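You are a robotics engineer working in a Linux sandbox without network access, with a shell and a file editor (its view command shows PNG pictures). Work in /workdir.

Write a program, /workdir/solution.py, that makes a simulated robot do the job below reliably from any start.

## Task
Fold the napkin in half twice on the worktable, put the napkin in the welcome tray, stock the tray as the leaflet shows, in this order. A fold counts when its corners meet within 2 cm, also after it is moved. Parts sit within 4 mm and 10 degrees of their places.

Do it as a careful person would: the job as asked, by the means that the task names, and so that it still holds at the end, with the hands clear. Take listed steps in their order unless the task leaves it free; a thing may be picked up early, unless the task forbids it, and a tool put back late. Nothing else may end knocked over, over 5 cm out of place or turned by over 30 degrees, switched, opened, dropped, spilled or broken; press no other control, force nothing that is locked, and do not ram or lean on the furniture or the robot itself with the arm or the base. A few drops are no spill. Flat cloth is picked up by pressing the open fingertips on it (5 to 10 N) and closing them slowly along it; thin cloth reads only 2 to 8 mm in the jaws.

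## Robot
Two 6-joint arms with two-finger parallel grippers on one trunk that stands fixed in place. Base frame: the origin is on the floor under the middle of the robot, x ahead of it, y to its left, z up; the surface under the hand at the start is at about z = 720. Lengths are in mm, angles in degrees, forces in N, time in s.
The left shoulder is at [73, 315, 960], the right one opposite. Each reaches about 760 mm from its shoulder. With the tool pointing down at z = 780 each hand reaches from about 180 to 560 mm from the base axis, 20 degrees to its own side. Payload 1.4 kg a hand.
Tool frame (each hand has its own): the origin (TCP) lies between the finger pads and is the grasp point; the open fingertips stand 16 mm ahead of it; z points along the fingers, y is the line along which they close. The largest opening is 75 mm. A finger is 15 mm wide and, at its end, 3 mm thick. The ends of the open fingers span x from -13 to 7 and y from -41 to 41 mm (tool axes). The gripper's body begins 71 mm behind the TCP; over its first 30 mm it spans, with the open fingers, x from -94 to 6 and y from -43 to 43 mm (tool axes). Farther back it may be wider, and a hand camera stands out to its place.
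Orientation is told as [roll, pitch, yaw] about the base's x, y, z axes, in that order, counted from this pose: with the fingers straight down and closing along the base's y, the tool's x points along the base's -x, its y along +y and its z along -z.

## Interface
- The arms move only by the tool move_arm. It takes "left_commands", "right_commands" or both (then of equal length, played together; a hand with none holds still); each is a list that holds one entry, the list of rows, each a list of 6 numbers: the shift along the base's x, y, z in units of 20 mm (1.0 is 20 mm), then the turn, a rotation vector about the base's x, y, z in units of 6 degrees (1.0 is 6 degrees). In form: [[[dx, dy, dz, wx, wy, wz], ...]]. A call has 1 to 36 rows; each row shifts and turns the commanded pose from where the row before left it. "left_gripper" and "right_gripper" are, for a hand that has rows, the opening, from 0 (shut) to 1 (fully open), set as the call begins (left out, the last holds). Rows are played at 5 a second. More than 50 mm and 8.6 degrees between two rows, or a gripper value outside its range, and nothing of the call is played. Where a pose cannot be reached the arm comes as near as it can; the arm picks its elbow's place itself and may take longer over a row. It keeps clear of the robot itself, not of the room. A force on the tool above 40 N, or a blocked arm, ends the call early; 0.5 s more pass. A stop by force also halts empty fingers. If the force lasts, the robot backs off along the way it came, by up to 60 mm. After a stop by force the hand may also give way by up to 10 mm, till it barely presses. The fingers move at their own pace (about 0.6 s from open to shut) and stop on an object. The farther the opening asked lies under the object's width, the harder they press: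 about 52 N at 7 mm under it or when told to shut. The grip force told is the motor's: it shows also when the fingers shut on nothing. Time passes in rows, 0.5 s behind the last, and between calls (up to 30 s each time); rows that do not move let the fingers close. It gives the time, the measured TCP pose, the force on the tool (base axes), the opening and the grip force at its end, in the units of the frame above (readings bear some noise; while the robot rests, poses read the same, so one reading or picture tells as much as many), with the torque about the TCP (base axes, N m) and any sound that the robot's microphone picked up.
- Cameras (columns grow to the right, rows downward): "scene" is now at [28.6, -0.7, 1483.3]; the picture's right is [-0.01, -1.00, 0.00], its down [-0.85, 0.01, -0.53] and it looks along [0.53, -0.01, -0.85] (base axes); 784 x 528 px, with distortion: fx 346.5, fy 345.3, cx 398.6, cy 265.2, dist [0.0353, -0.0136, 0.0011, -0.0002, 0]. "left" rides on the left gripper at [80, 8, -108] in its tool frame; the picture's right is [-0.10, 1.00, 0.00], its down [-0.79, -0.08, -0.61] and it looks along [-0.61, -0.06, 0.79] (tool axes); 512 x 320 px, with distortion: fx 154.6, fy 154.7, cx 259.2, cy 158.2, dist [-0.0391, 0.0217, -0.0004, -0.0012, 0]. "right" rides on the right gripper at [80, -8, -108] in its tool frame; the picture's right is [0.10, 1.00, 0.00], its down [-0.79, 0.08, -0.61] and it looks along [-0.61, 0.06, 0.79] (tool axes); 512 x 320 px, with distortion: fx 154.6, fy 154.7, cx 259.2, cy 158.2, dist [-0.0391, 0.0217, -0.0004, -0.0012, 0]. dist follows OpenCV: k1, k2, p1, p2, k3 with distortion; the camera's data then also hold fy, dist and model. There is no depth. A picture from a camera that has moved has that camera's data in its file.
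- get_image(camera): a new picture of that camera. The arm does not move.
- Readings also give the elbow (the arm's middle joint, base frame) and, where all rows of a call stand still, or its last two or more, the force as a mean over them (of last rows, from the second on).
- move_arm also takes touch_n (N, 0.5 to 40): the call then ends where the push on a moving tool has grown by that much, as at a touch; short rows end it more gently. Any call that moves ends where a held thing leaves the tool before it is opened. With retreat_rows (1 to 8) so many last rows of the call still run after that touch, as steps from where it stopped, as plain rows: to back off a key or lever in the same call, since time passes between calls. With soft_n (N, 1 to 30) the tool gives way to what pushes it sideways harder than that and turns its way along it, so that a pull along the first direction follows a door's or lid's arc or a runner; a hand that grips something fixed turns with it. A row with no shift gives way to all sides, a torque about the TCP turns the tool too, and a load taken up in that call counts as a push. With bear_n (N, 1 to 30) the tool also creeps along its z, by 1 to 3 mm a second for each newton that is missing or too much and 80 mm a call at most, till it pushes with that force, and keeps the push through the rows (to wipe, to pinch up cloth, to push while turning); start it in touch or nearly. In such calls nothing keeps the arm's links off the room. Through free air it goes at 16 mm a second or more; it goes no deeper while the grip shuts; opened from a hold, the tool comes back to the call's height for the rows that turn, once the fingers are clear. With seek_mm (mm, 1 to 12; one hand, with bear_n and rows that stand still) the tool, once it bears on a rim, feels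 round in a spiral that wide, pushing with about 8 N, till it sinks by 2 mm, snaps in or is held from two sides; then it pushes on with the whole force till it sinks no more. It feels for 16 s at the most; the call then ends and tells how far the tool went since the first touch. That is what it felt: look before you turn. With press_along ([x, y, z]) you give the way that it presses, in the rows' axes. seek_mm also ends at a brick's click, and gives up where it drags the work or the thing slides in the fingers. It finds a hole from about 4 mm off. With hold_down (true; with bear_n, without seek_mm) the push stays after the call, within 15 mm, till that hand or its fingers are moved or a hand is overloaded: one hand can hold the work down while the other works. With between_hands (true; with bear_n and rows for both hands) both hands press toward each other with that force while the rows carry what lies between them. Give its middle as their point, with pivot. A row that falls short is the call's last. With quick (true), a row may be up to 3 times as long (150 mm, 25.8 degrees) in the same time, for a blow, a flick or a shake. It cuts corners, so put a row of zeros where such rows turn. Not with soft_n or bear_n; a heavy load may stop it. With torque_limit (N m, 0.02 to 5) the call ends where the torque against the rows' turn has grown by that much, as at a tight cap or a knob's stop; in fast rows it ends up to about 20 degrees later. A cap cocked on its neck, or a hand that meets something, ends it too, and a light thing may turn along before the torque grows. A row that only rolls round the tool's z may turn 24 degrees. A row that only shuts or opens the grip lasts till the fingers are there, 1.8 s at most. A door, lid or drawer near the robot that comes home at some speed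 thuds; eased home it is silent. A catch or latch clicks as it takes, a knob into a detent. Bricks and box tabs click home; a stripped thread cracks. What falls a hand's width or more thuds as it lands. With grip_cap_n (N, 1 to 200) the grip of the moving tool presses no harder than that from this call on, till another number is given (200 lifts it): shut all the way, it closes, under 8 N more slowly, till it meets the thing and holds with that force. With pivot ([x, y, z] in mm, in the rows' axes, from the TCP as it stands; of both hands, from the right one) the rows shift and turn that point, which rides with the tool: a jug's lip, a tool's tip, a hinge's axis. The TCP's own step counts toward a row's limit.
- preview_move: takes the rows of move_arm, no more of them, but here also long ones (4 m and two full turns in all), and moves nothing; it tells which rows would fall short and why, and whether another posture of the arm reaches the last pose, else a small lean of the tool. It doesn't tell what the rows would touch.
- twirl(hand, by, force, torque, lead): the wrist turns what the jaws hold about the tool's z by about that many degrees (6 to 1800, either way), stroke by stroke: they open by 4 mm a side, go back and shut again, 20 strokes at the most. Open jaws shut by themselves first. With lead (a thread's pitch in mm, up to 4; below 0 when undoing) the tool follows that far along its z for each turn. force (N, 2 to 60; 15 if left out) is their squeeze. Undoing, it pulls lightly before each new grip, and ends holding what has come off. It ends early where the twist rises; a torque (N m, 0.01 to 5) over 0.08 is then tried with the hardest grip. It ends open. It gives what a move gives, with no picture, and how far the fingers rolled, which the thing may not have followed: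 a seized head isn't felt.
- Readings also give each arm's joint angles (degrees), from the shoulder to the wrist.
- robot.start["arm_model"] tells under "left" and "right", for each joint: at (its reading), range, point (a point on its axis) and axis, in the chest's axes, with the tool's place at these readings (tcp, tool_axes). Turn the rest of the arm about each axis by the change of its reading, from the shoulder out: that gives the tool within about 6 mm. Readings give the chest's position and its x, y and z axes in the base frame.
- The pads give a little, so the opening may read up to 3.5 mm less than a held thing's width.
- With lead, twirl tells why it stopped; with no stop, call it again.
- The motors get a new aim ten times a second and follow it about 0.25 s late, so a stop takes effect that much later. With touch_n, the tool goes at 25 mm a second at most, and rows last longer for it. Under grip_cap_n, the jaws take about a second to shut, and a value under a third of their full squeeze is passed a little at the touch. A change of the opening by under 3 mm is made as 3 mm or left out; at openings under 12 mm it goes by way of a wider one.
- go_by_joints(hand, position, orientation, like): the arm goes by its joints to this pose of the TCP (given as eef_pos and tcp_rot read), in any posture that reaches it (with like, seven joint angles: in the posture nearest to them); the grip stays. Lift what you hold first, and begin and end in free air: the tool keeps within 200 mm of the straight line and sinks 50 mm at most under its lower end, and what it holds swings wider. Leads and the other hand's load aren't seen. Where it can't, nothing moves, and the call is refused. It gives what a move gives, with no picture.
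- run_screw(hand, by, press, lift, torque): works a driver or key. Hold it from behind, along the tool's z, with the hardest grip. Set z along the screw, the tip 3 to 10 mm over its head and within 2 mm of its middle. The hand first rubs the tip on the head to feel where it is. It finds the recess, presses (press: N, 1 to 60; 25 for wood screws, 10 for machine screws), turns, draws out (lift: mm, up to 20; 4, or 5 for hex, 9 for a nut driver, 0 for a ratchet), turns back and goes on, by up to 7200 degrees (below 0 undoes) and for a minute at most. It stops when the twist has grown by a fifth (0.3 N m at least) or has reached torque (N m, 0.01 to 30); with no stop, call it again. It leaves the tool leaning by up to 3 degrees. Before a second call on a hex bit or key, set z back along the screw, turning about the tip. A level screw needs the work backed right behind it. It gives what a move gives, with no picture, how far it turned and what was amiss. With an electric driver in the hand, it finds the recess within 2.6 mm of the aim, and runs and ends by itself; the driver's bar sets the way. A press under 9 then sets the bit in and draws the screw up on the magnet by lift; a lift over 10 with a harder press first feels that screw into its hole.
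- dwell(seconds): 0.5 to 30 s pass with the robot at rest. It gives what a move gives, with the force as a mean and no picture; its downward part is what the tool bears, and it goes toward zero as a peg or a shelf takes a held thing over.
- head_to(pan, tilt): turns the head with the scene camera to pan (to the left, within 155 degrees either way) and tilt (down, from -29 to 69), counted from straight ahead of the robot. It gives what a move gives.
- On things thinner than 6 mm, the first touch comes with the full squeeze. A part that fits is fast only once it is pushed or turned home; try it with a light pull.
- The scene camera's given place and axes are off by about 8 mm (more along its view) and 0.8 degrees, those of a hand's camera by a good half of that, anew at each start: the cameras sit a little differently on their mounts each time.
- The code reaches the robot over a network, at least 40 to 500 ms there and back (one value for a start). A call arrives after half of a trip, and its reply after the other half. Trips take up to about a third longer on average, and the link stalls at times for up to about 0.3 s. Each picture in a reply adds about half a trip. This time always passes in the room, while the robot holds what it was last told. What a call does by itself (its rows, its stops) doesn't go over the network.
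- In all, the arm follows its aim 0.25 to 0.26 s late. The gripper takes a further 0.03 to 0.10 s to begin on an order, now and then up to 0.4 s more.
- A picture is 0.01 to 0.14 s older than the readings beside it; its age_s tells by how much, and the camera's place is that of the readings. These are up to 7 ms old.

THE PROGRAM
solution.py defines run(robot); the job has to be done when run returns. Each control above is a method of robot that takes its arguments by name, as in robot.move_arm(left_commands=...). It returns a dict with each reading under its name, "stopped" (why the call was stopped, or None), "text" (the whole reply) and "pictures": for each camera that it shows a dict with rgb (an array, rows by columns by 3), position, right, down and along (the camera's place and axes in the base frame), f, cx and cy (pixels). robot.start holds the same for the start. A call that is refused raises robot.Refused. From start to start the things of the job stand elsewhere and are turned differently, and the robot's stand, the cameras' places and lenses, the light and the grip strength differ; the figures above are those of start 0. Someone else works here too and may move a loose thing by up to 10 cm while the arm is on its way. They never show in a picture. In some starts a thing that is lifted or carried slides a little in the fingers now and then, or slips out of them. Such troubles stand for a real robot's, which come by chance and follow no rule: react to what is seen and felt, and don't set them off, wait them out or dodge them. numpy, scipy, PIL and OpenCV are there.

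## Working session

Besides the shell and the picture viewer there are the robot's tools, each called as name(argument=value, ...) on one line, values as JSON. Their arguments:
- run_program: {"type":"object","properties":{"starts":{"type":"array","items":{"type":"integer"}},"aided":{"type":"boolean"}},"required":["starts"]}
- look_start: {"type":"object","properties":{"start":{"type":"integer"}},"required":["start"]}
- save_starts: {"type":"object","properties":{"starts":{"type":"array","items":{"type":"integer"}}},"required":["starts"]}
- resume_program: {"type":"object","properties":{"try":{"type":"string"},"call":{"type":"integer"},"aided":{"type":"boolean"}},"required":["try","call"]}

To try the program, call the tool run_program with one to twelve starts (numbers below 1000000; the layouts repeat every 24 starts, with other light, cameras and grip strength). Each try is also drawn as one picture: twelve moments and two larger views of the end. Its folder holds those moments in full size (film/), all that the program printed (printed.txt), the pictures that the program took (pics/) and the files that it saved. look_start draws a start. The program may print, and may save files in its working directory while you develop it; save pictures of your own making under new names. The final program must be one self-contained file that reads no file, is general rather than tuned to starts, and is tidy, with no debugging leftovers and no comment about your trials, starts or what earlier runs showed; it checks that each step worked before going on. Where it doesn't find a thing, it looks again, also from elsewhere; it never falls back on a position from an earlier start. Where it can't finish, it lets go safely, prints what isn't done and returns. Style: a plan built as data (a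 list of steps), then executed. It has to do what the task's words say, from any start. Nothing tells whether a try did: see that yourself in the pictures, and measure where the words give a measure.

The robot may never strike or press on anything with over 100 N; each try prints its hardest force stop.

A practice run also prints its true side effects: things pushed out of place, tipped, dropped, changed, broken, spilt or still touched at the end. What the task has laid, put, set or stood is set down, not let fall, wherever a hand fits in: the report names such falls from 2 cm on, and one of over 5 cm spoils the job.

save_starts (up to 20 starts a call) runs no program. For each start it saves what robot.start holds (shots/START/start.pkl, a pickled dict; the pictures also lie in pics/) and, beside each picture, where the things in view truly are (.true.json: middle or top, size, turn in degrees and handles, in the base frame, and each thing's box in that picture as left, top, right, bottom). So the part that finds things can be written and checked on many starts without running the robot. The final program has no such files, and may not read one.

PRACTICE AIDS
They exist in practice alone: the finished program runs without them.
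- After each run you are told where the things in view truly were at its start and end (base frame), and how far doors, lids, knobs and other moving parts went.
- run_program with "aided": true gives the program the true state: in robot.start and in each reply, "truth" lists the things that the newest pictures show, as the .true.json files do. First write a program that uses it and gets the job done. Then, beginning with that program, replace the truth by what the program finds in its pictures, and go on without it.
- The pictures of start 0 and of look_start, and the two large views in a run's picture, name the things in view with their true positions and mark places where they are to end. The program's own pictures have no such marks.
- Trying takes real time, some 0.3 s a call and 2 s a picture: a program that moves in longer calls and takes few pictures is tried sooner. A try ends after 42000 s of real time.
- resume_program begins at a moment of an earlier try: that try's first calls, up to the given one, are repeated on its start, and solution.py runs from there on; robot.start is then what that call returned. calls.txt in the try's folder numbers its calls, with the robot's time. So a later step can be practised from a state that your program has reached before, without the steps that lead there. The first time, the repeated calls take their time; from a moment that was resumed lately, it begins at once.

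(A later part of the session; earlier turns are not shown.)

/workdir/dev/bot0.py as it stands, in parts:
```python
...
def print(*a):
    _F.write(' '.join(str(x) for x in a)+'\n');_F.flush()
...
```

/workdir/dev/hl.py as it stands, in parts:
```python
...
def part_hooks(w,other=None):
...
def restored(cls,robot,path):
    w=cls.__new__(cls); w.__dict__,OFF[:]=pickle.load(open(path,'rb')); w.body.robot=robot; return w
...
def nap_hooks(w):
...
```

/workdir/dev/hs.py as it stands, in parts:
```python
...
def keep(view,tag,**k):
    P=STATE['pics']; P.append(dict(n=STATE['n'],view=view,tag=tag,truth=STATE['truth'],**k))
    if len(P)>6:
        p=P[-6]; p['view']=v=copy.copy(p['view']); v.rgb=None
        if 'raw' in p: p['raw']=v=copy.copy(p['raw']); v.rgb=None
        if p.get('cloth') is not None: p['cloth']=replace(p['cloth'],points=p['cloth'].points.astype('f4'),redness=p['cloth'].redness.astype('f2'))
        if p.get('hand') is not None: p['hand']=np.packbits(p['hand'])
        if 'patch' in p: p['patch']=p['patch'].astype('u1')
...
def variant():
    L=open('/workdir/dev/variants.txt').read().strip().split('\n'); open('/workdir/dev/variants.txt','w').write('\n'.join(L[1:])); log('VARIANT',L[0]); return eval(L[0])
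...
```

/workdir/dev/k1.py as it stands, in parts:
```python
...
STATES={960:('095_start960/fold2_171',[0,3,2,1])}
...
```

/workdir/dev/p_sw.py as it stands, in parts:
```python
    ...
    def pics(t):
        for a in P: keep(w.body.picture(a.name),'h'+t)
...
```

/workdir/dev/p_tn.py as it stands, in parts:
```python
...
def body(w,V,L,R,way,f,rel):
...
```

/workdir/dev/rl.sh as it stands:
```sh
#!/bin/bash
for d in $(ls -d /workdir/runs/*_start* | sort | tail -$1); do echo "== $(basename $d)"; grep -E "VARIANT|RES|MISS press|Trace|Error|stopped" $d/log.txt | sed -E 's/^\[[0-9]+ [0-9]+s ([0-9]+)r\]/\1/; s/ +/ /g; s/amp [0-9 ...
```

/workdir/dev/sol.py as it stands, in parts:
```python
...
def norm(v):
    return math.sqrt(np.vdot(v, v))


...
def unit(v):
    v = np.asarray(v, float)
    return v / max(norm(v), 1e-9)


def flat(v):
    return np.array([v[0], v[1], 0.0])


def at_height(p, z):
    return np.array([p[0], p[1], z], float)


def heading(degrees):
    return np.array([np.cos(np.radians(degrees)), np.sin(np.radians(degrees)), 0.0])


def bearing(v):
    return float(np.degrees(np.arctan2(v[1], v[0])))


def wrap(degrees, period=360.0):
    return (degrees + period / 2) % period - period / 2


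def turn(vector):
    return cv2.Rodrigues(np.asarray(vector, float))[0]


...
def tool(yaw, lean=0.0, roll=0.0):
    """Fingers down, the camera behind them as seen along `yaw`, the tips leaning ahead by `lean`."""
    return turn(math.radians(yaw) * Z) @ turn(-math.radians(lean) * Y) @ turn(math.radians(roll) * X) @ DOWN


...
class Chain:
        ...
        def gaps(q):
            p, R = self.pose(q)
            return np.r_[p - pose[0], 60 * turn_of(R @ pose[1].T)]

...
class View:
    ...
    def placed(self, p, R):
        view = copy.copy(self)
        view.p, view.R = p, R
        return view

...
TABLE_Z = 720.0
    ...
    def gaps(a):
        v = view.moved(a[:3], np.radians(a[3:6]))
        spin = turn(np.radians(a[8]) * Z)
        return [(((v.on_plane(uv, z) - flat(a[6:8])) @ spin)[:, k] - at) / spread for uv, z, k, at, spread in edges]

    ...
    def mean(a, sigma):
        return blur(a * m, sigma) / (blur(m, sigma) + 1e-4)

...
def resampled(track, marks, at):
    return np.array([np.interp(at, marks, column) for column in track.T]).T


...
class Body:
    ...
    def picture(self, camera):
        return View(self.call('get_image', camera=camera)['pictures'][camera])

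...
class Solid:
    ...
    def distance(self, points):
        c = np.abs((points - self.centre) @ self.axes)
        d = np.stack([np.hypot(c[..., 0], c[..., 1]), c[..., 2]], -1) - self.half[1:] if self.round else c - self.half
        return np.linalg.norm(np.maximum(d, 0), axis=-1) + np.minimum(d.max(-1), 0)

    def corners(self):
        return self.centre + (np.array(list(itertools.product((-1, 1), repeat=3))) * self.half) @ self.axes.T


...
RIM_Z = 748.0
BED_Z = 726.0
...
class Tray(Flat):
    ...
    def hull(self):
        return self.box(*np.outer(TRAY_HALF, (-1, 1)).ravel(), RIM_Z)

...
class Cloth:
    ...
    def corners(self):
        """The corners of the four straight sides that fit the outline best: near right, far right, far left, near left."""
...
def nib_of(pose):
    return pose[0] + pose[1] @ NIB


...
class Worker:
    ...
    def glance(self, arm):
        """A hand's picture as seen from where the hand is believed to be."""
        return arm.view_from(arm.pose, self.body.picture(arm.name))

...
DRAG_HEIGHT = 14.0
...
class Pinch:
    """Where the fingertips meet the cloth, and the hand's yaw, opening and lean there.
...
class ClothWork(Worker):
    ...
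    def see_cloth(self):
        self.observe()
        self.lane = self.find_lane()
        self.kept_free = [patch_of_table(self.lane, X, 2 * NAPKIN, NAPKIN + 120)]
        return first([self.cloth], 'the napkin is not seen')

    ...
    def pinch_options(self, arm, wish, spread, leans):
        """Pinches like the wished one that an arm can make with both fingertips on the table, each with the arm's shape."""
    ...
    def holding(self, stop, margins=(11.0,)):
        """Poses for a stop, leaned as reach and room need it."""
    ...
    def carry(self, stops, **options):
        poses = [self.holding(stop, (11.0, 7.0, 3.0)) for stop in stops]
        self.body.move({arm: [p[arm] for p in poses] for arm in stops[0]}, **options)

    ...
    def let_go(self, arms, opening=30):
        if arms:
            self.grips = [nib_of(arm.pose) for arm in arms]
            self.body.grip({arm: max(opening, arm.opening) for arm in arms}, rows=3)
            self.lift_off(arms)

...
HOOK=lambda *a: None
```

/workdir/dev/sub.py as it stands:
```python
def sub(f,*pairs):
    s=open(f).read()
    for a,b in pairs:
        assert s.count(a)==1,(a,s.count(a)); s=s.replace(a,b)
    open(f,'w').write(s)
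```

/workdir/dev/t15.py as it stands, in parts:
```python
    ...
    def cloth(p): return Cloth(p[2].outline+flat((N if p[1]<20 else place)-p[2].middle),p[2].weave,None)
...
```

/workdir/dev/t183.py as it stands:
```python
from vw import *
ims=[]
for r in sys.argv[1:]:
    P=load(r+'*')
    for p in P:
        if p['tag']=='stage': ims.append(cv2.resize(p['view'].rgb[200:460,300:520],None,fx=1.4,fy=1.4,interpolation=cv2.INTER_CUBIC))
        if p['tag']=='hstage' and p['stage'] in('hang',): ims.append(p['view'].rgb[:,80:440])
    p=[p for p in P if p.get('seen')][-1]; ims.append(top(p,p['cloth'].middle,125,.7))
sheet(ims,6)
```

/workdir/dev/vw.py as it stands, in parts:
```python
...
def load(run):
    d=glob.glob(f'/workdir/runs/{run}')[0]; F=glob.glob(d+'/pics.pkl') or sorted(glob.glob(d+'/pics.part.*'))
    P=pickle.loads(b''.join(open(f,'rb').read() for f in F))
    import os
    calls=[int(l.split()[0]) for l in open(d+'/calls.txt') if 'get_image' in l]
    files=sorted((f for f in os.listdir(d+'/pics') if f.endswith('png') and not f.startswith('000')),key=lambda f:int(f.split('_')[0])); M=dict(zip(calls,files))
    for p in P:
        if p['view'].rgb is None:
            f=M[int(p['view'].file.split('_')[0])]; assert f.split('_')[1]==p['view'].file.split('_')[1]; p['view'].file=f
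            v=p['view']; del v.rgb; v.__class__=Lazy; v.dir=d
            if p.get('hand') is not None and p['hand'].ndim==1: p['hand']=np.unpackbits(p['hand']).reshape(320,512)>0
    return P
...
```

```bash
cd /workdir/dev; python - <<'E'
from sub import sub
sub('vw.py',("M=dict(zip(calls,files))","M=dict(zip(calls,files))\n    if len(files)<len(calls): c=calls[-len(files):]; o=c[0]-int(P[0]['view'].file.split('_')[0]); M={k-o:f for k,f in zip(c,files)}"))
E
python t183.py 120
```

```text
Traceback (most recent call last):
  File "/workdir/dev/t183.py", line 4, in <module>
    P=load(r+'*')
  File "/workdir/dev/vw.py", line 12, in load
    f=M[int(p['view'].file.split('_')[0])]; assert f.split('_')[1]==p['view'].file.split('_')[1]; p['view'].file=f
      ~^^^^^^^^^^^^^^^^^^^^^^^^^^^^^^^^^^^
KeyError: 4
```

```bash
cd /workdir/dev; grep -c get_image ../runs/120_start960/calls.txt; awk '$1>171 && /get_image/{printf "%s ",$1}' ../runs/120_start960/calls.txt; ls ../runs/120_start960/pics | grep png | tr '\n' ' '; python -c "
from vw import *
P=pickle.load(open('../runs/120_start960/pics.pkl','rb')); print([p['view'].file for p in P])"
```

```text
60
172 175 178 180 184 185 187 188 190 191 193 194 199 206_scene.png 207_scene.png 210_right.png 213_right.png 215_right.png 220_scene.png 221_right.png 223_scene.png 224_right.png 226_scene.png 227_right.png 229_scene.png 230_right.png 235_scene.png ['001_scene.png', '001_scene.png', '004_right.png', '007_right.png', '009_right.png', '013_scene.png', '014_right.png', '016_scene.png', '017_right.png', '019_scene.png', '020_right.png', '022_scene.png', '023_right.png', '028_scene.png']
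```

```bash
cd /workdir/dev; python - <<'E'
from sub import sub
sub('vw.py',("c=calls[-len(files):]; o=c[0]-int(P[0]['view'].file.split('_')[0])","c=calls[-len(files):]; o=c[1]-int(P[0]['view'].file.split('_')[0])"))
E
python t183.py 120
```

```text
(no output)
```

View /workdir/dev/a.png

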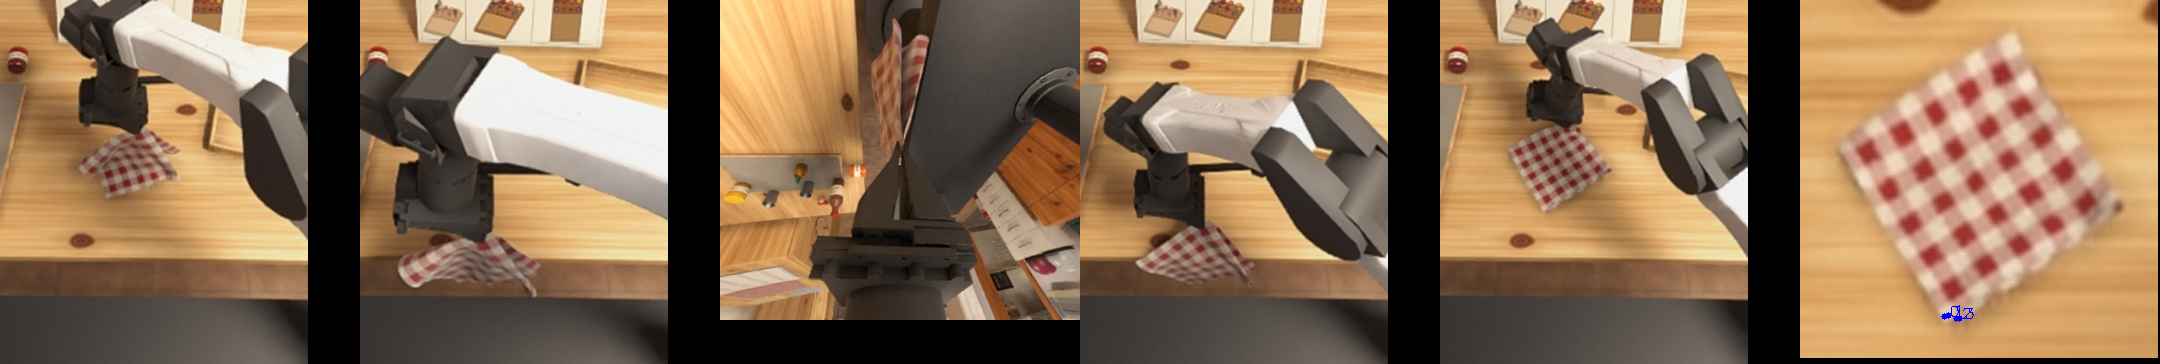

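```bash
cd /workdir/dev; grep -E "CLOTH" ../runs/120_start960/log.txt | cut -c1-200; grep -n "BED_LONG\|TRAY_HALF =\|^RIM\|^BED" src/*.py | head; grep -n "class Tray" -A62 src/e_models.py; sed -n 140,209p src/k_hands.py
```

```text
[28 428s 180r] CLOTH area 0.26 sides [150. 150. 146. 154.] blunt [6. 7. 3. 6.] gaps [6, 2, 7, 10, 9, 9] xy 10 z [7, 2, 4, 4]
src/f_things.py:3:TRAY_HALF = np.array([114.0, 178.0])
src/f_things.py:4:RIM = 8.0
src/f_things.py:5:RIM_Z = 748.0
src/f_things.py:6:BED_Z = 726.0
src/f_things.py:7:BED_LONG = 214.0
src/f_things.py:9:RACK_START = RIM + BED_LONG - TRAY_HALF[1]
src/f_things.py:107:        return self.at(0, RACK_START - BED_LONG / 2, BED_Z)
src/m_napkin.py:610:        inside = np.abs((self.cloth.outline - self.tray.bed) @ self.tray.axes)[:, :2] < BED_LONG / 2 + 3
        if self.parking(*self.arms):
            self.travel(self.parking(*self.arms))

    def overview(self):
        return self.body.picture('scene').placed(self.head.p, self.head.R)

    def look(self, arm):
        return self.body.look(arm, self.table, self.covered(arm.view_from(arm.pose, arm.camera).p))

    def glance(self, arm):
        """A hand's picture as seen from where the hand is believed to be."""
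        return arm.view_from(arm.pose, self.body.picture(arm.name))

    def survey(self, *kinds):
        """Maps the table, finds the things on it, and lets the arms learn where they truly are."""
        self.wanted = list(kinds)
        self.park()
        for (pan, tilt), slack in itertools.product(HEAD_POSES, (80, 50, 120)):
            try:
                self.body.call('head_to', pan=pan, tilt=tilt)
                self.head, middle = level_on_table(self.body.picture('scene'), slack)
                self.table = TableMap(middle)
                self.table.add(self.head, self.table.known)
                self.find_large_things(self.head)
                break
            except Trouble as trouble:
                complaint = trouble
        else:
            raise complaint
        self.table.known &= ~self.covered(self.head.p)
        self.observe()
        middle = self.cloth.middle if self.cloth else np.r_[self.table.low[0] + 200, 0, 0]
        for back, aside, heights, yaw in ((90, 135, [900], 25), (40, 135, [890], -10), (100, 125, [800, 840, 890], -20)):
            goals = {}
            for arm, z in itertools.product(self.arms, heights):
                if arm not in goals or self.room(arm, arm.joints(goals[arm]), FULL_OPENING) < 25:
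                    goals[arm] = self.leaned(arm, at_height(middle + [-back, arm.side * aside, 0], z), tool(-arm.side * yaw))
            self.travel(goals)
            for arm in self.arms:
                self.look(arm)

    def find_large_things(self, view):
        behind = np.any([np.zeros(view.rgb.shape[:2], bool)] + [part.pixels(view) for part in self.parts], axis=0)
        leaflet = Leaflet.find(Votes(view, self.table), self.table, self.leaflet, behind)
        votes = Votes(view, self.table, ignored=silhouette(view, leaflet.solids()))
        self.leaflet, self.board, self.tray = leaflet, Board.find(votes, self.table, self.board, behind), Tray.find(votes, self.table, self.tray, behind)

    def observe(self):
        """Parks the hands and brings what is known of the things up to date with a head picture."""
        self.park()
        view = self.overview()
        self.find_large_things(view)
        self.table.add(view, self.covered(view.p))
        self.cloth = self.cloth_in(view)
        ignored = grow(silhouette(view, self.leaflet.solids()), 1)
        for part in self.parts[len(self.loose):]:
            ignored |= grow(part.pixels(view), 1)
        if self.cloth:
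            ignored |= grow(cv2.fillPoly(np.zeros(ignored.shape, np.uint8), [np.round(view.project(self.cloth.outline)).astype(np.int32)], 1), 2)
        felt, known = grow(silhouette(view, self.board.solids()), 1), self.loose
        for mask in (ignored | silhouette(view, [self.tray.hull]), ignored):
            self.loose = find_parts(Votes(view, self.table, 22, mask, felt), self.table, self.floor, self.wanted, known)
            if self.cloth and self.tray.hull.distance(self.cloth.middle) > 0 or all(part.score > SURE / 2 for part in self.loose):
                break
        self.cloth = self.cloth_in(view)

    def cloth_in(self, view):
        ignored = grow(hidden(view.p, self.table, self.things(self.tray)), 1)
        cloth = find_cloth(view, self.table, ignored, TABLE_Z + 3)
        return find_cloth(view, self.table, ignored, BED_Z + 3) if cloth and self.tray.hull.distance(cloth.middle + Z) < 0 else cloth
```

```bash
cd /workdir/dev; grep -n "^class Body" -A175 src/c_arms.py | cut -d- -f2- | sed -n 1,140p
```

```text
240:class Body:
    """The robot: moves in true poses, and pictures with their true cameras."""

    def __init__(self, robot):
        self.robot = robot
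        self.left, self.right = Arm('left', robot.start), Arm('right', robot.start)
        self.arms = (self.left, self.right)

    def call(self, control, **arguments):
        try:
            reply = getattr(self.robot, control)(**arguments)
        except self.robot.Refused as refusal:
            raise Trouble(f'{control} was refused: {refusal}')
        if 'left_eef_pos' in reply:
            for arm in self.arms:
                arm.update(reply)
        return reply

    def picture(self, camera):
        return View(self.call('get_image', camera=camera)['pictures'][camera])

    def play(self, tracks, pace=35.0, rest=1, grips=None, push=None, bear=None, pressing=False, loaded=False, **options):
        """Plays joint tracks together, at about `pace` mm a row. Returns why they ended early, if they did.

        The forces in `push` are built up in the rows of `rest`. With `pressing` a push that the hands already exert is kept.
        `loaded` hands may be held back by what they touch.
        """
        efforts = {arm: arm.effort(track, pace) for arm, track in tracks.items()}
        n = int(np.ceil(1.2 * max(e[-1] for e in efforts.values())))
        t = np.linspace(0, 1, n + 1)
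        t = np.r_[t - 0.1 * np.sin(2 * np.pi * t) * min(1, 6 / n), np.ones(rest)]
        paths = {arm: resampled(track, efforts[arm], t * efforts[arm][-1]) for arm, track in tracks.items()}
        commands = {arm: arm.commands(path, pressing, bear) for arm, path in paths.items()}
        if push is not None:
            for arm, c in commands.items():
                c[-rest:] += np.linspace(0, 1, rest + 1)[1:, None] * arm.strain(tracks[arm][-1], push[arm])
        while True:
            rows = {arm: rows_between([arm.chain.pose(q) for q in c]) for arm, c in commands.items()}
            too_long = np.flatnonzero(np.any([(np.linalg.norm(r[:, :3], axis=1) > 2.4) | (np.linalg.norm(r[:, 3:], axis=1) > 1.4)
                                              for r in rows.values()], axis=0))
            if not len(too_long):
                break
            commands = {arm: np.insert(c, too_long + 1, (c[too_long] + c[too_long + 1]) / 2, axis=0) for arm, c in commands.items()}
        count = len(next(iter(rows.values())))
        for part in np.array_split(np.arange(count), (count + 35) // 36):
            arguments = {arm.name + '_commands': [r[part].tolist()] for arm, r in rows.items()}
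            arguments.update({arm.name + '_gripper': float(np.clip(g / FULL_OPENING, 0, 1)) for arm, g in (grips or {}).items() if arm in tracks})
            reply = self.call('move_arm', **arguments, **options)
            if reply['stopped'] or 'out of reach' in reply['text']:
                for arm in tracks:
                    arm.lag = np.zeros(6)
                return reply['stopped'] or SHORT
        for arm in tracks:
            arm.lag = commands[arm][-1] - arm.q
            if not pressing and not loaded and bear is None:
                steps = np.diff(paths[arm][max(n - 4, 0):n + 1], axis=0)
                last = steps.sum(0)
                sure = (np.abs(last) > np.radians(1.0)) & (np.abs(steps).sum(0) < 1.01 * np.abs(last))
                give = np.radians(0.3)
                middle, half = np.where(sure, np.sign(last) * SLACK, 0), np.where(sure, give, SLACK + give)
                arm.lag = np.clip(arm.lag, middle - half, middle + half)
        return None

    def follow(self, tracks, **options):
        """Plays joint tracks that have to run to about their end."""
        for _ in range(3):
            why = self.play(tracks, **options)
            if why != SHORT:
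                break
            if all(norm(arm.chain.pose(track[-1])[0] - arm.read[0]) < 25 for arm, track in tracks.items()):
                return
            passed = {arm: min(np.abs(track - arm.q).max(1).argmin() + 1, len(track) - 1) for arm, track in tracks.items()}
            tracks = {arm: arm.along_joints(*track[passed[arm]:]) for arm, track in tracks.items()}
        if why:
            raise Trouble(why)

    def move(self, ways, **options):
        """Straight moves through poses, for one arm or both."""
        self.follow({arm: arm.along_line(*poses) for arm, poses in ways.items()}, **options)

    def settle(self, goals, within=1.0, rounds=4, upright=0.5, degrees=1.5):
        """Small moves until the hands are at their goals. `upright` weighs errors in height."""
        stiffness = np.r_[1, 1, upright, [np.degrees(within / degrees)] * 3]
        for _ in range(rounds):
            errors = {arm: np.r_[goal[0] - arm.pose[0], turn_of(goal[1] @ arm.pose[1].T)] * stiffness
                      for arm, goal in goals.items()}
            commands = {arm: arm.fine_command(goals[arm], stiffness) for arm, e in errors.items()
                        if max(norm(e[:3]), norm(e[3:])) > within}
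            arguments = {}
            for arm, command in commands.items():
                path = np.linspace(arm.q + arm.lag, command, 3)
                if np.abs(path[-1] - path[0]).max() > 1e-4:
                    rows = rows_between([arm.chain.pose(q) for q in path[[0, 1, 2, 2]]])
                    arguments[arm.name + '_commands'] = [rows.tolist()]
            if not arguments:
                return
            stopped = self.call('move_arm', **arguments)['stopped']
            for arm, command in commands.items():
                arm.lag = np.zeros(6) if stopped else np.clip(command - arm.q, -2 * SLACK, 2 * SLACK)

    def grip(self, openings, rows=2, **options):
        arguments = {}
        for arm, opening in openings.items():
            arguments[arm.name + '_commands'] = [[[0.0] * 6] * rows]
            arguments[arm.name + '_gripper'] = float(np.clip(opening / FULL_OPENING, 0, 1))
        return self.call('move_arm', **arguments, **options)

    def bear_down(self, arm, force, rows, **options):
        """Lets a hand sink till it pushes with a force."""
        reply = self.call('move_arm', **{arm.name + '_commands': [[[0.0] * 6] * rows]}, bear_n=force, press_along=[0, 0, -1], **options)
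        arm.lag = np.zeros(6)
        return reply

    def look(self, arm, table, covered):
        """A hand's picture with its true camera. Its match with the map teaches the arm where it is."""
        given = self.picture(arm.name)
        R = given.R @ arm.camera.R.T
        read = given.p - R @ arm.camera.p, R
        if arm.opening > FULL_OPENING - 0.5 and len(arm.backdrops) < 16:
            arm.fit_mount(given.rgb)
        guess = arm.view_from(arm.to_true(read), given)
        settled = len(arm.fixes) > 2
        view, fit, spread = table.locate(guess, covered, not arm.fixes)
        if arm.fixes and fit < 0.6:
            view, fit, spread = max((view, fit, spread), table.locate(guess, covered, True), key=lambda match: match[1])
        close = norm(view.p - guess.p) < 25 and angle_between(view.R, guess.R) < 3
        self.last_fit = fit, view, guess, spread
        if fit > 0.62 and (close or not settled or fit > 0.8):
            arm.fixes.append((read, view, spread * (0.3 / (1.1 - fit)) ** -2))
            arm.weights = None
        return arm.view_from(arm.to_true(read), given)
```

```bash
cd /workdir/dev; cp -r src src_old19; cp sol.py sol19.py; cat >> k1.py <<'E'
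def drag(w,pinch,middle,tray,way,ahead):
    start,end=pinch.point,tray.bed+ahead*way
    knee=tray.bed-min(190,0.6*norm(flat(tray.bed-start)))*way
    t=np.linspace(0,1,60)[:,None]; curve=(1-t)**3*start+3*t*(1-t)*knee+t**3*end
    marks=np.r_[0,np.cumsum(np.linalg.norm(np.diff(curve,axis=0),axis=1))]; stops,behind,yaw=[],middle,pinch.yaw
    for last,point in itertools.pairwise(resampled(curve,marks,np.linspace(0,marks[-1],int(marks[-1]/30)+2))):
        yaw+=wrap(bearing(point-behind)-bearing(last-behind)); behind=point-unit(flat(point-behind))*1.3*norm(start-middle)
        over=np.interp(tray.hull.distance(at_height(point,TABLE_Z)),[30,120],[RIM_Z+28,TABLE_Z+DRAG_HEIGHT])
        stops.append((at_height(point,min(over,RIM_Z+12+0.2*norm(flat(point-end)))),yaw))
    return stops+[(at_height(end+6*way,BED_Z+8),yaw)]
def tray(w,o,kind='i',deep=40,opening=52,press=10,squeeze=20):
    arm=w.right; part_hooks(w,nap_hooks(w)); cloth=w.see_cloth(); tray=w.tray; C0=OC()
    K=cloth.corners(); k=K[:,0].argmax(); O=K[k]; inward=unit(cloth.middle-O)
    if kind=='i': wish=Pinch(O+(deep-opening/2)*inward,bearing(inward)+90,opening,press=press,squeeze=squeeze,anchor=inward)
    else:
        u=unit(K[(k+(1 if kind=='l' else -1))%4]-O); n=np.cross(Z,u); n*=np.sign(n@inward); wish=Pinch(O+20*u+10*n,bearing(u),40,press=press,squeeze=squeeze,anchor=n)
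    def snap(tag):
        keep(w.body.picture('scene').placed(w.head.p,w.head.R),'stage',stage=tag); C=OC(); keep(w.glance(arm),'hstage',stage=tag); f=unit(flat(C.mean(0)-nib_of(arm.pose))); D=(C-C[o[3]])[o]
        log('RES',tag,max(gaps()),(D@f).round(),(D@np.cross(Z,f)).round(),D[:,2],arm.opening)
    choices=[]
    for (pinch,_),k,off in itertools.product(w.pinch_options(arm,wish,10,range(0,41,5)),range(4),(0,-15,15)):
        way=heading(tray.yaw+45+off+90*k); veer=abs(wrap(bearing(way)-bearing(tray.bed-pinch.point)))
        if veer<75: choices.append((pinch.cost+(veer/40)**2+(off/20)**2+(wrap(bearing(way)-bearing(-inward))/70)**2,pinch,way))
    for _,pinch,way in sorted(choices,key=lambda c:c[0]):
        stops=drag(w,pinch,cloth.middle,tray,way,72)
        for follow,roll in itertools.product((1.0,0.7),(20,0)):
            plan=[{arm:(point,turn(np.radians(roll)*max(0,(i+4-len(stops))/3)*np.cross(Z,way))@tool(pinch.yaw+follow*(yaw-pinch.yaw),pinch.lean*max(1-i/4,0)))} for i,(point,yaw) in enumerate(stops)]
            try: [w.holding(s,(7.,)) for s in plan]
            except Trouble: continue
            sol.HOOK('plan',{arm:pinch}); log('RES',bearing(way),follow,roll,pinch.yaw,pinch.lean,stops[-1][1]); snap('start')
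            w.pinch({arm:pinch},DRAG_HEIGHT); snap('hang'); n=len(plan)*3//5
            w.carry(plan[:n],pace=14,loaded=True); snap('rim'); w.carry(plan[n:],pace=14,loaded=True); snap('down'); w.let_go([arm],26); w.see_cloth(); log('RES end',max(gaps())); return
@guarded
def run(robot):
    st,k=variant(); n,o=STATES[st]
    (tray if 'kind' in k else kite)(restored(Job,robot,f'/workdir/runs/{n}.pkl'),o,**k)
E
echo "960,dict(kind='i')" > variants.txt
```

```text
(no output)
```

resume_program(try="120_start960", call=199, aided=true)

```text
start 960: the program ran to its end; ended at 472 s after 26 calls; force stops 0; side effects: none; picture: runs/121_start960/film.png
truly, at the start (base frame, mm): napkin middle [457.0, 40.0, 742.0], its own corners [[462.0, 38.0, 720.0], [503.0, -40.0, 725.0], [401.0, 6.0, 721.0], [464.0, 132.0, 721.0]], 20% lying open; worktable top [660.0, -5.0, 720.0], turned -90.0 degrees; welcome tray top [536.0, -276.0, 726.0], turned 166.0 degrees; welcome tray middle [521.0, -337.0, 734.0], turned 166.0 degrees; schnapps flask middle [333.0, 363.0, 790.0], turned -149.0 degrees; cranberry jam jar middle [661.0, 262.0, 740.0], turned -86.0 degrees; apricot jam jar middle [267.0, 301.0, 740.0], turned 87.0 degrees; little honey jar middle [602.0, 360.0, 753.0], turned -122.0 degrees; pewter cup middle [539.0, 404.0, 751.0], turned 52.0 degrees; pewter cup middle [424.0, 365.0, 751.0], turned -92.0 degrees; souvenir cow bell middle [422.0, 285.0, 757.0], turned -92.0 degrees; wooden heart middle [410.0, 481.0, 730.0], turned 179.0 degrees; pantry board middle [463.0, 324.0, 724.0], turned -92.0 degrees
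truly, at the end (base frame, mm): napkin middle [547.0, -266.0, 729.0], its own corners [[521.0, -170.0, 735.0], [521.0, -173.0, 730.0], [516.0, -173.0, 731.0], [514.0, -173.0, 732.0]], 26% lying open; worktable top [660.0, -5.0, 720.0], turned -90.0 degrees; welcome tray top [536.0, -276.0, 726.0], turned 166.0 degrees; welcome tray middle [521.0, -337.0, 734.0], turned 166.0 degrees; schnapps flask middle [333.0, 363.0, 790.0], turned -149.0 degrees; cranberry jam jar middle [661.0, 262.0, 740.0], turned -86.0 degrees; apricot jam jar middle [267.0, 301.0, 740.0], turned 87.0 degrees; little honey jar middle [602.0, 360.0, 753.0], turned -122.0 degrees; pewter cup middle [539.0, 404.0, 751.0], turned 52.0 degrees; pewter cup middle [424.0, 365.0, 751.0], turned -92.0 degrees; souvenir cow bell middle [422.0, 285.0, 757.0], turned -92.0 degrees; wooden heart middle [410.0, 481.0, 730.0], turned 179.0 degrees
```

```bash
cd /workdir/dev; ./rl.sh 1; sed -i 's/\[200:460,300:520\]/[170:430,350:620]/' t183.py; python t183.py 121
```

```text
== 121_start960
190 VARIANT 960,dict(kind='i')
193 RES -58.658717562868226 1.0 20 78.78634538724296 25 26.941323599962203
195 RES start 10 [ 1. -9. -7. 0.] [3. 1. 1. 0.] [5. 2. 2. 0.] 19.8
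264 RES hang 10 [3. 2. 1. 0.] [-1. 8. 7. 0.] [5. 2. 2. 0.] 2.7
305 RES rim 10 [5. 2. 2. 0.] [-3. 7. 6. 0.] [3. 1. 0. 0.] 2.7
331 RES down 8 [3. 2. 1. 0.] [-1. 7. 5. 0.] [4. 1. 1. 0.] 2.7
350 RES end 8
```

View /workdir/dev/a.png

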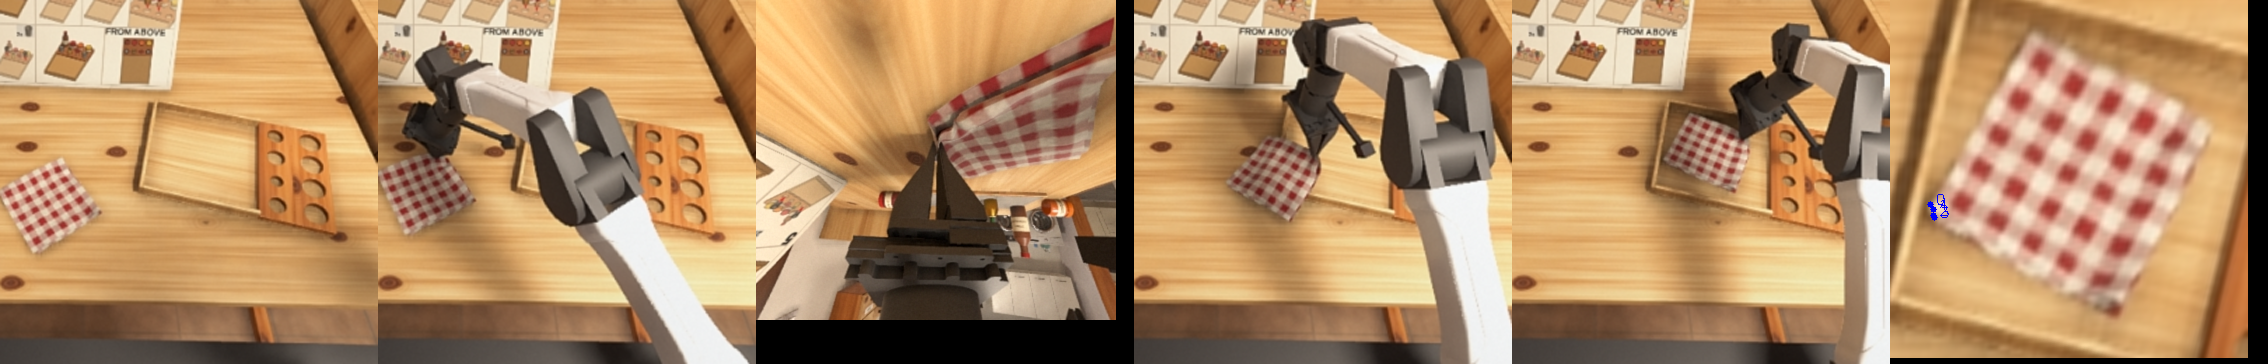

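```bash
cd /workdir/dev; awk '/SAVED fold_again/{f=1} f' ../runs/119_start1036/log.txt | grep -E "PLAN|MISS|TROUBLE|look|CLOTH" | head -14 | sed -E 's/ +/ /g; s/array//g' | cut -c1-190; grep MISS ../runs/119_start1036/log.txt | head -6 | cut -c1-100; cat mn.py | head -60
```

```text
[231 539s 1320r] PLAN 9 [('l', ([467., 29., 720.]), -84, 25), ('r', ([479., -80., 720.]), 96, 40)]
[234 551s 1331r] look left fit 0.71 innov [0.1 1.4 0.1] [ 0.1 -0.1 0.2] resid [0. 0.2 0. ] at [462.6 33.2 803.1] [-83.3 24.6 -0.9] mount [ 2.1 -5.5 -6.9] 0.94
[235 551s 1332r] look right fit 0.75 innov [-2.3 -4.9 1.3] [ 0.4 0.3 -0.9] resid [-0.7 -0.5 -0.4] at [473.9 -87.8 804.3] [94.6 40.4 1.3] mount [1.9 2. 0.8] 0.98
[240 558s 1344r] MISS hover left op 74 0.9 amp 0.17 believed 0.6 along 0.4 z 12.7 roll 0.1
[241 558s 1345r] MISS hover right op 44 -4.3 amp 0.04 believed -1.2 along -0.5 z 12.6 roll 0.0
[247 564s 1371r] MISS press left op 74 -0.1 amp 0.03 believed -2.9 along -5.9 z -8.0 roll -1.0
[247 564s 1371r] MISS press right op 44 -4.6 amp 0.03 believed -0.4 along -2.8 z 1.4 roll -0.2
[254 574s 1422r] TROUBLE the napkin is not where it was seen ['pinch', 'press', 'off_border', 'stripe_phase']
[257 583s 1431r] CLOTH area 0.50 sides [146. 296. 145. 297.] blunt [7. 4. 2. 6.] gaps [291, 292, 5, 5, 292, 290] xy 292 z [1, 1, 2, 1]
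[257 583s 1432r] PLAN 11 [('l', ([466., 31., 720.]), -84, 25), ('r', ([478., -81., 720.]), 96, 40)]
[260 595s 1442r] look left fit 0.72 innov [-0. -0. 0.] [0. 0. 0.] resid [-0. 0.1 0. ] at [460.1 31.3 800.6] [-83.8 24. -0.8] mount [ 2.1 -5.5 -6.9] 0.94
[261 595s 1443r] look right fit 0.86 innov [-0.2 0.2 -0.1] [ 0.2 0.1 -0.2] resid [-0.2 -0.1 -0.2] at [474.9 -85.7 803.9] [94.3 39.6 2.1] mount [1.9 2. 0.8] 0.98
[265 600s 1452r] MISS hover left op 74 -1.0 amp 0.16 believed 0.4 along 0.3 z 12.3 roll -0.0
[266 600s 1453r] MISS hover right op 44 -1.9 amp 0.05 believed -0.9 along -0.4 z 10.9 roll -0.5
[195 461s 1083r]   MISS hover left op 44 -1.5 amp 0.22 believed 0.9 along 0.8 z 10.9 roll 0.2
[198 463s 1086r]   MISS hover right op 44 0.5 amp 0.22 believed 1.1 along -0.4 z 8.6 roll -0.2
[202 466s 1097r]   MISS press left op 44 1.2 amp 0.20 believed 1.5 along -0.0 z -3.7 roll -0.1
[202 466s 1097r]   MISS press right op 44 -2.7 amp 0.20 believed -2.4 along 0.6 z 1.1 roll -0.5
[206 471s 1115r]   MISS press right op 44 1.8 amp 0.19 believed 2.6 along -0.4 z 0.8 roll -0.5
[240 558s 1344r]   MISS hover left op 74 0.9 amp 0.17 believed 0.6 along 0.4 z 12.7 roll 0.1
"""mock run of the napkin steps on the stored head pictures"""
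from mp import *
def rect(end,way,long,wide):
    n=np.cross(Z,way); k=np.array([end-long*way-wide/2*n,end-wide/2*n,end+wide/2*n,end-long*way+wide/2*n,end-long*way-wide/2*n]); k[:,2]=720
    m=np.r_[0,np.cumsum(np.linalg.norm(np.diff(k,axis=0),axis=1))]; o=resampled(k,m,np.arange(0,m[-1],2))
    s,t=np.meshgrid(np.arange(-long,0,2.),np.arange(-wide/2,wide/2,2.)); s,t=s.ravel(),t.ravel(); P=at_height(end,720)+s[:,None]*way+t[:,None]*n
    return Cloth(o,np.full(len(o),np.exp(4j*np.radians(bearing(way)))),P,np.sin(2*np.pi*(s+long/2)/CHECK)+np.sin(2*np.pi*t/CHECK))
def one(n):
    t0=time.time()
    class J(Job):
        def lay(s,lay):
            m.held=1.5; m.cur=None; super().lay(lay); end=lay.slope[-1]; way=unit(flat(end-lay.slope[-2])); ex=next(iter(lay.pinches.values())).exact; s.note.append(f'lay{len(lay.pinches)}{"e"*ex}@{end[:2]}')
            if not ex: s.cloth=rect(end+8*way,way,285,289) if len(lay.pinches)==2 else rect(end,way,230,200)
            else: s.cloth=rect(end+5*way,way,143 if s.layers==1 else 149,288 if s.layers==1 else 143)
        def presses(s,stops): s.stops=stops; return super().presses(stops)
        def swivel(s):
            super().swivel(); p,y=s.stops[-1]; way=heading(y); way*=np.sign(way@(s.grips[0]-p)); s.cloth=rect(p+71*way,way,143,288); s.note.append(f'sw@{p[:2]} {y:.0f}')
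        def put_in_tray(s):
            m.held=5; super().put_in_tray(); way=unit(flat(s.grips[0]-s.tray.bed)); s.cloth=rect(s.tray.bed+71*way,way,143,143); s.note.append('tray')
    w,m=made(n,J)
    def hook(tag,*a):
        if tag=='trouble':
            w.note.append('!'+str(a[0]))
            if len(w.note)>14: raise KeyboardInterrupt
        if tag=='did' and not a[1]: w.note.append('NO '+a[0].text)
    sol.HOOK=hook
    try: w.carry_out([replace(st,work=getattr(J,st.work.__name__)) for st in PLAN[1:8]]) 
    except (Trouble,KeyboardInterrupt) as e: w.note.append('FAIL '+str(e))
    except Exception: w.note.append(traceback.format_exc()[-500:])
    return f'{n}: cpu {time.time()-t0:.0f} '+' | '.join(w.note)+' '+m.report()
if __name__=='__main__':
    with Pool(2) as P:
        for r in P.imap(one,[int(a) for a in sys.argv[1:]] or sorted(H)): print(r[:700],flush=True)
```

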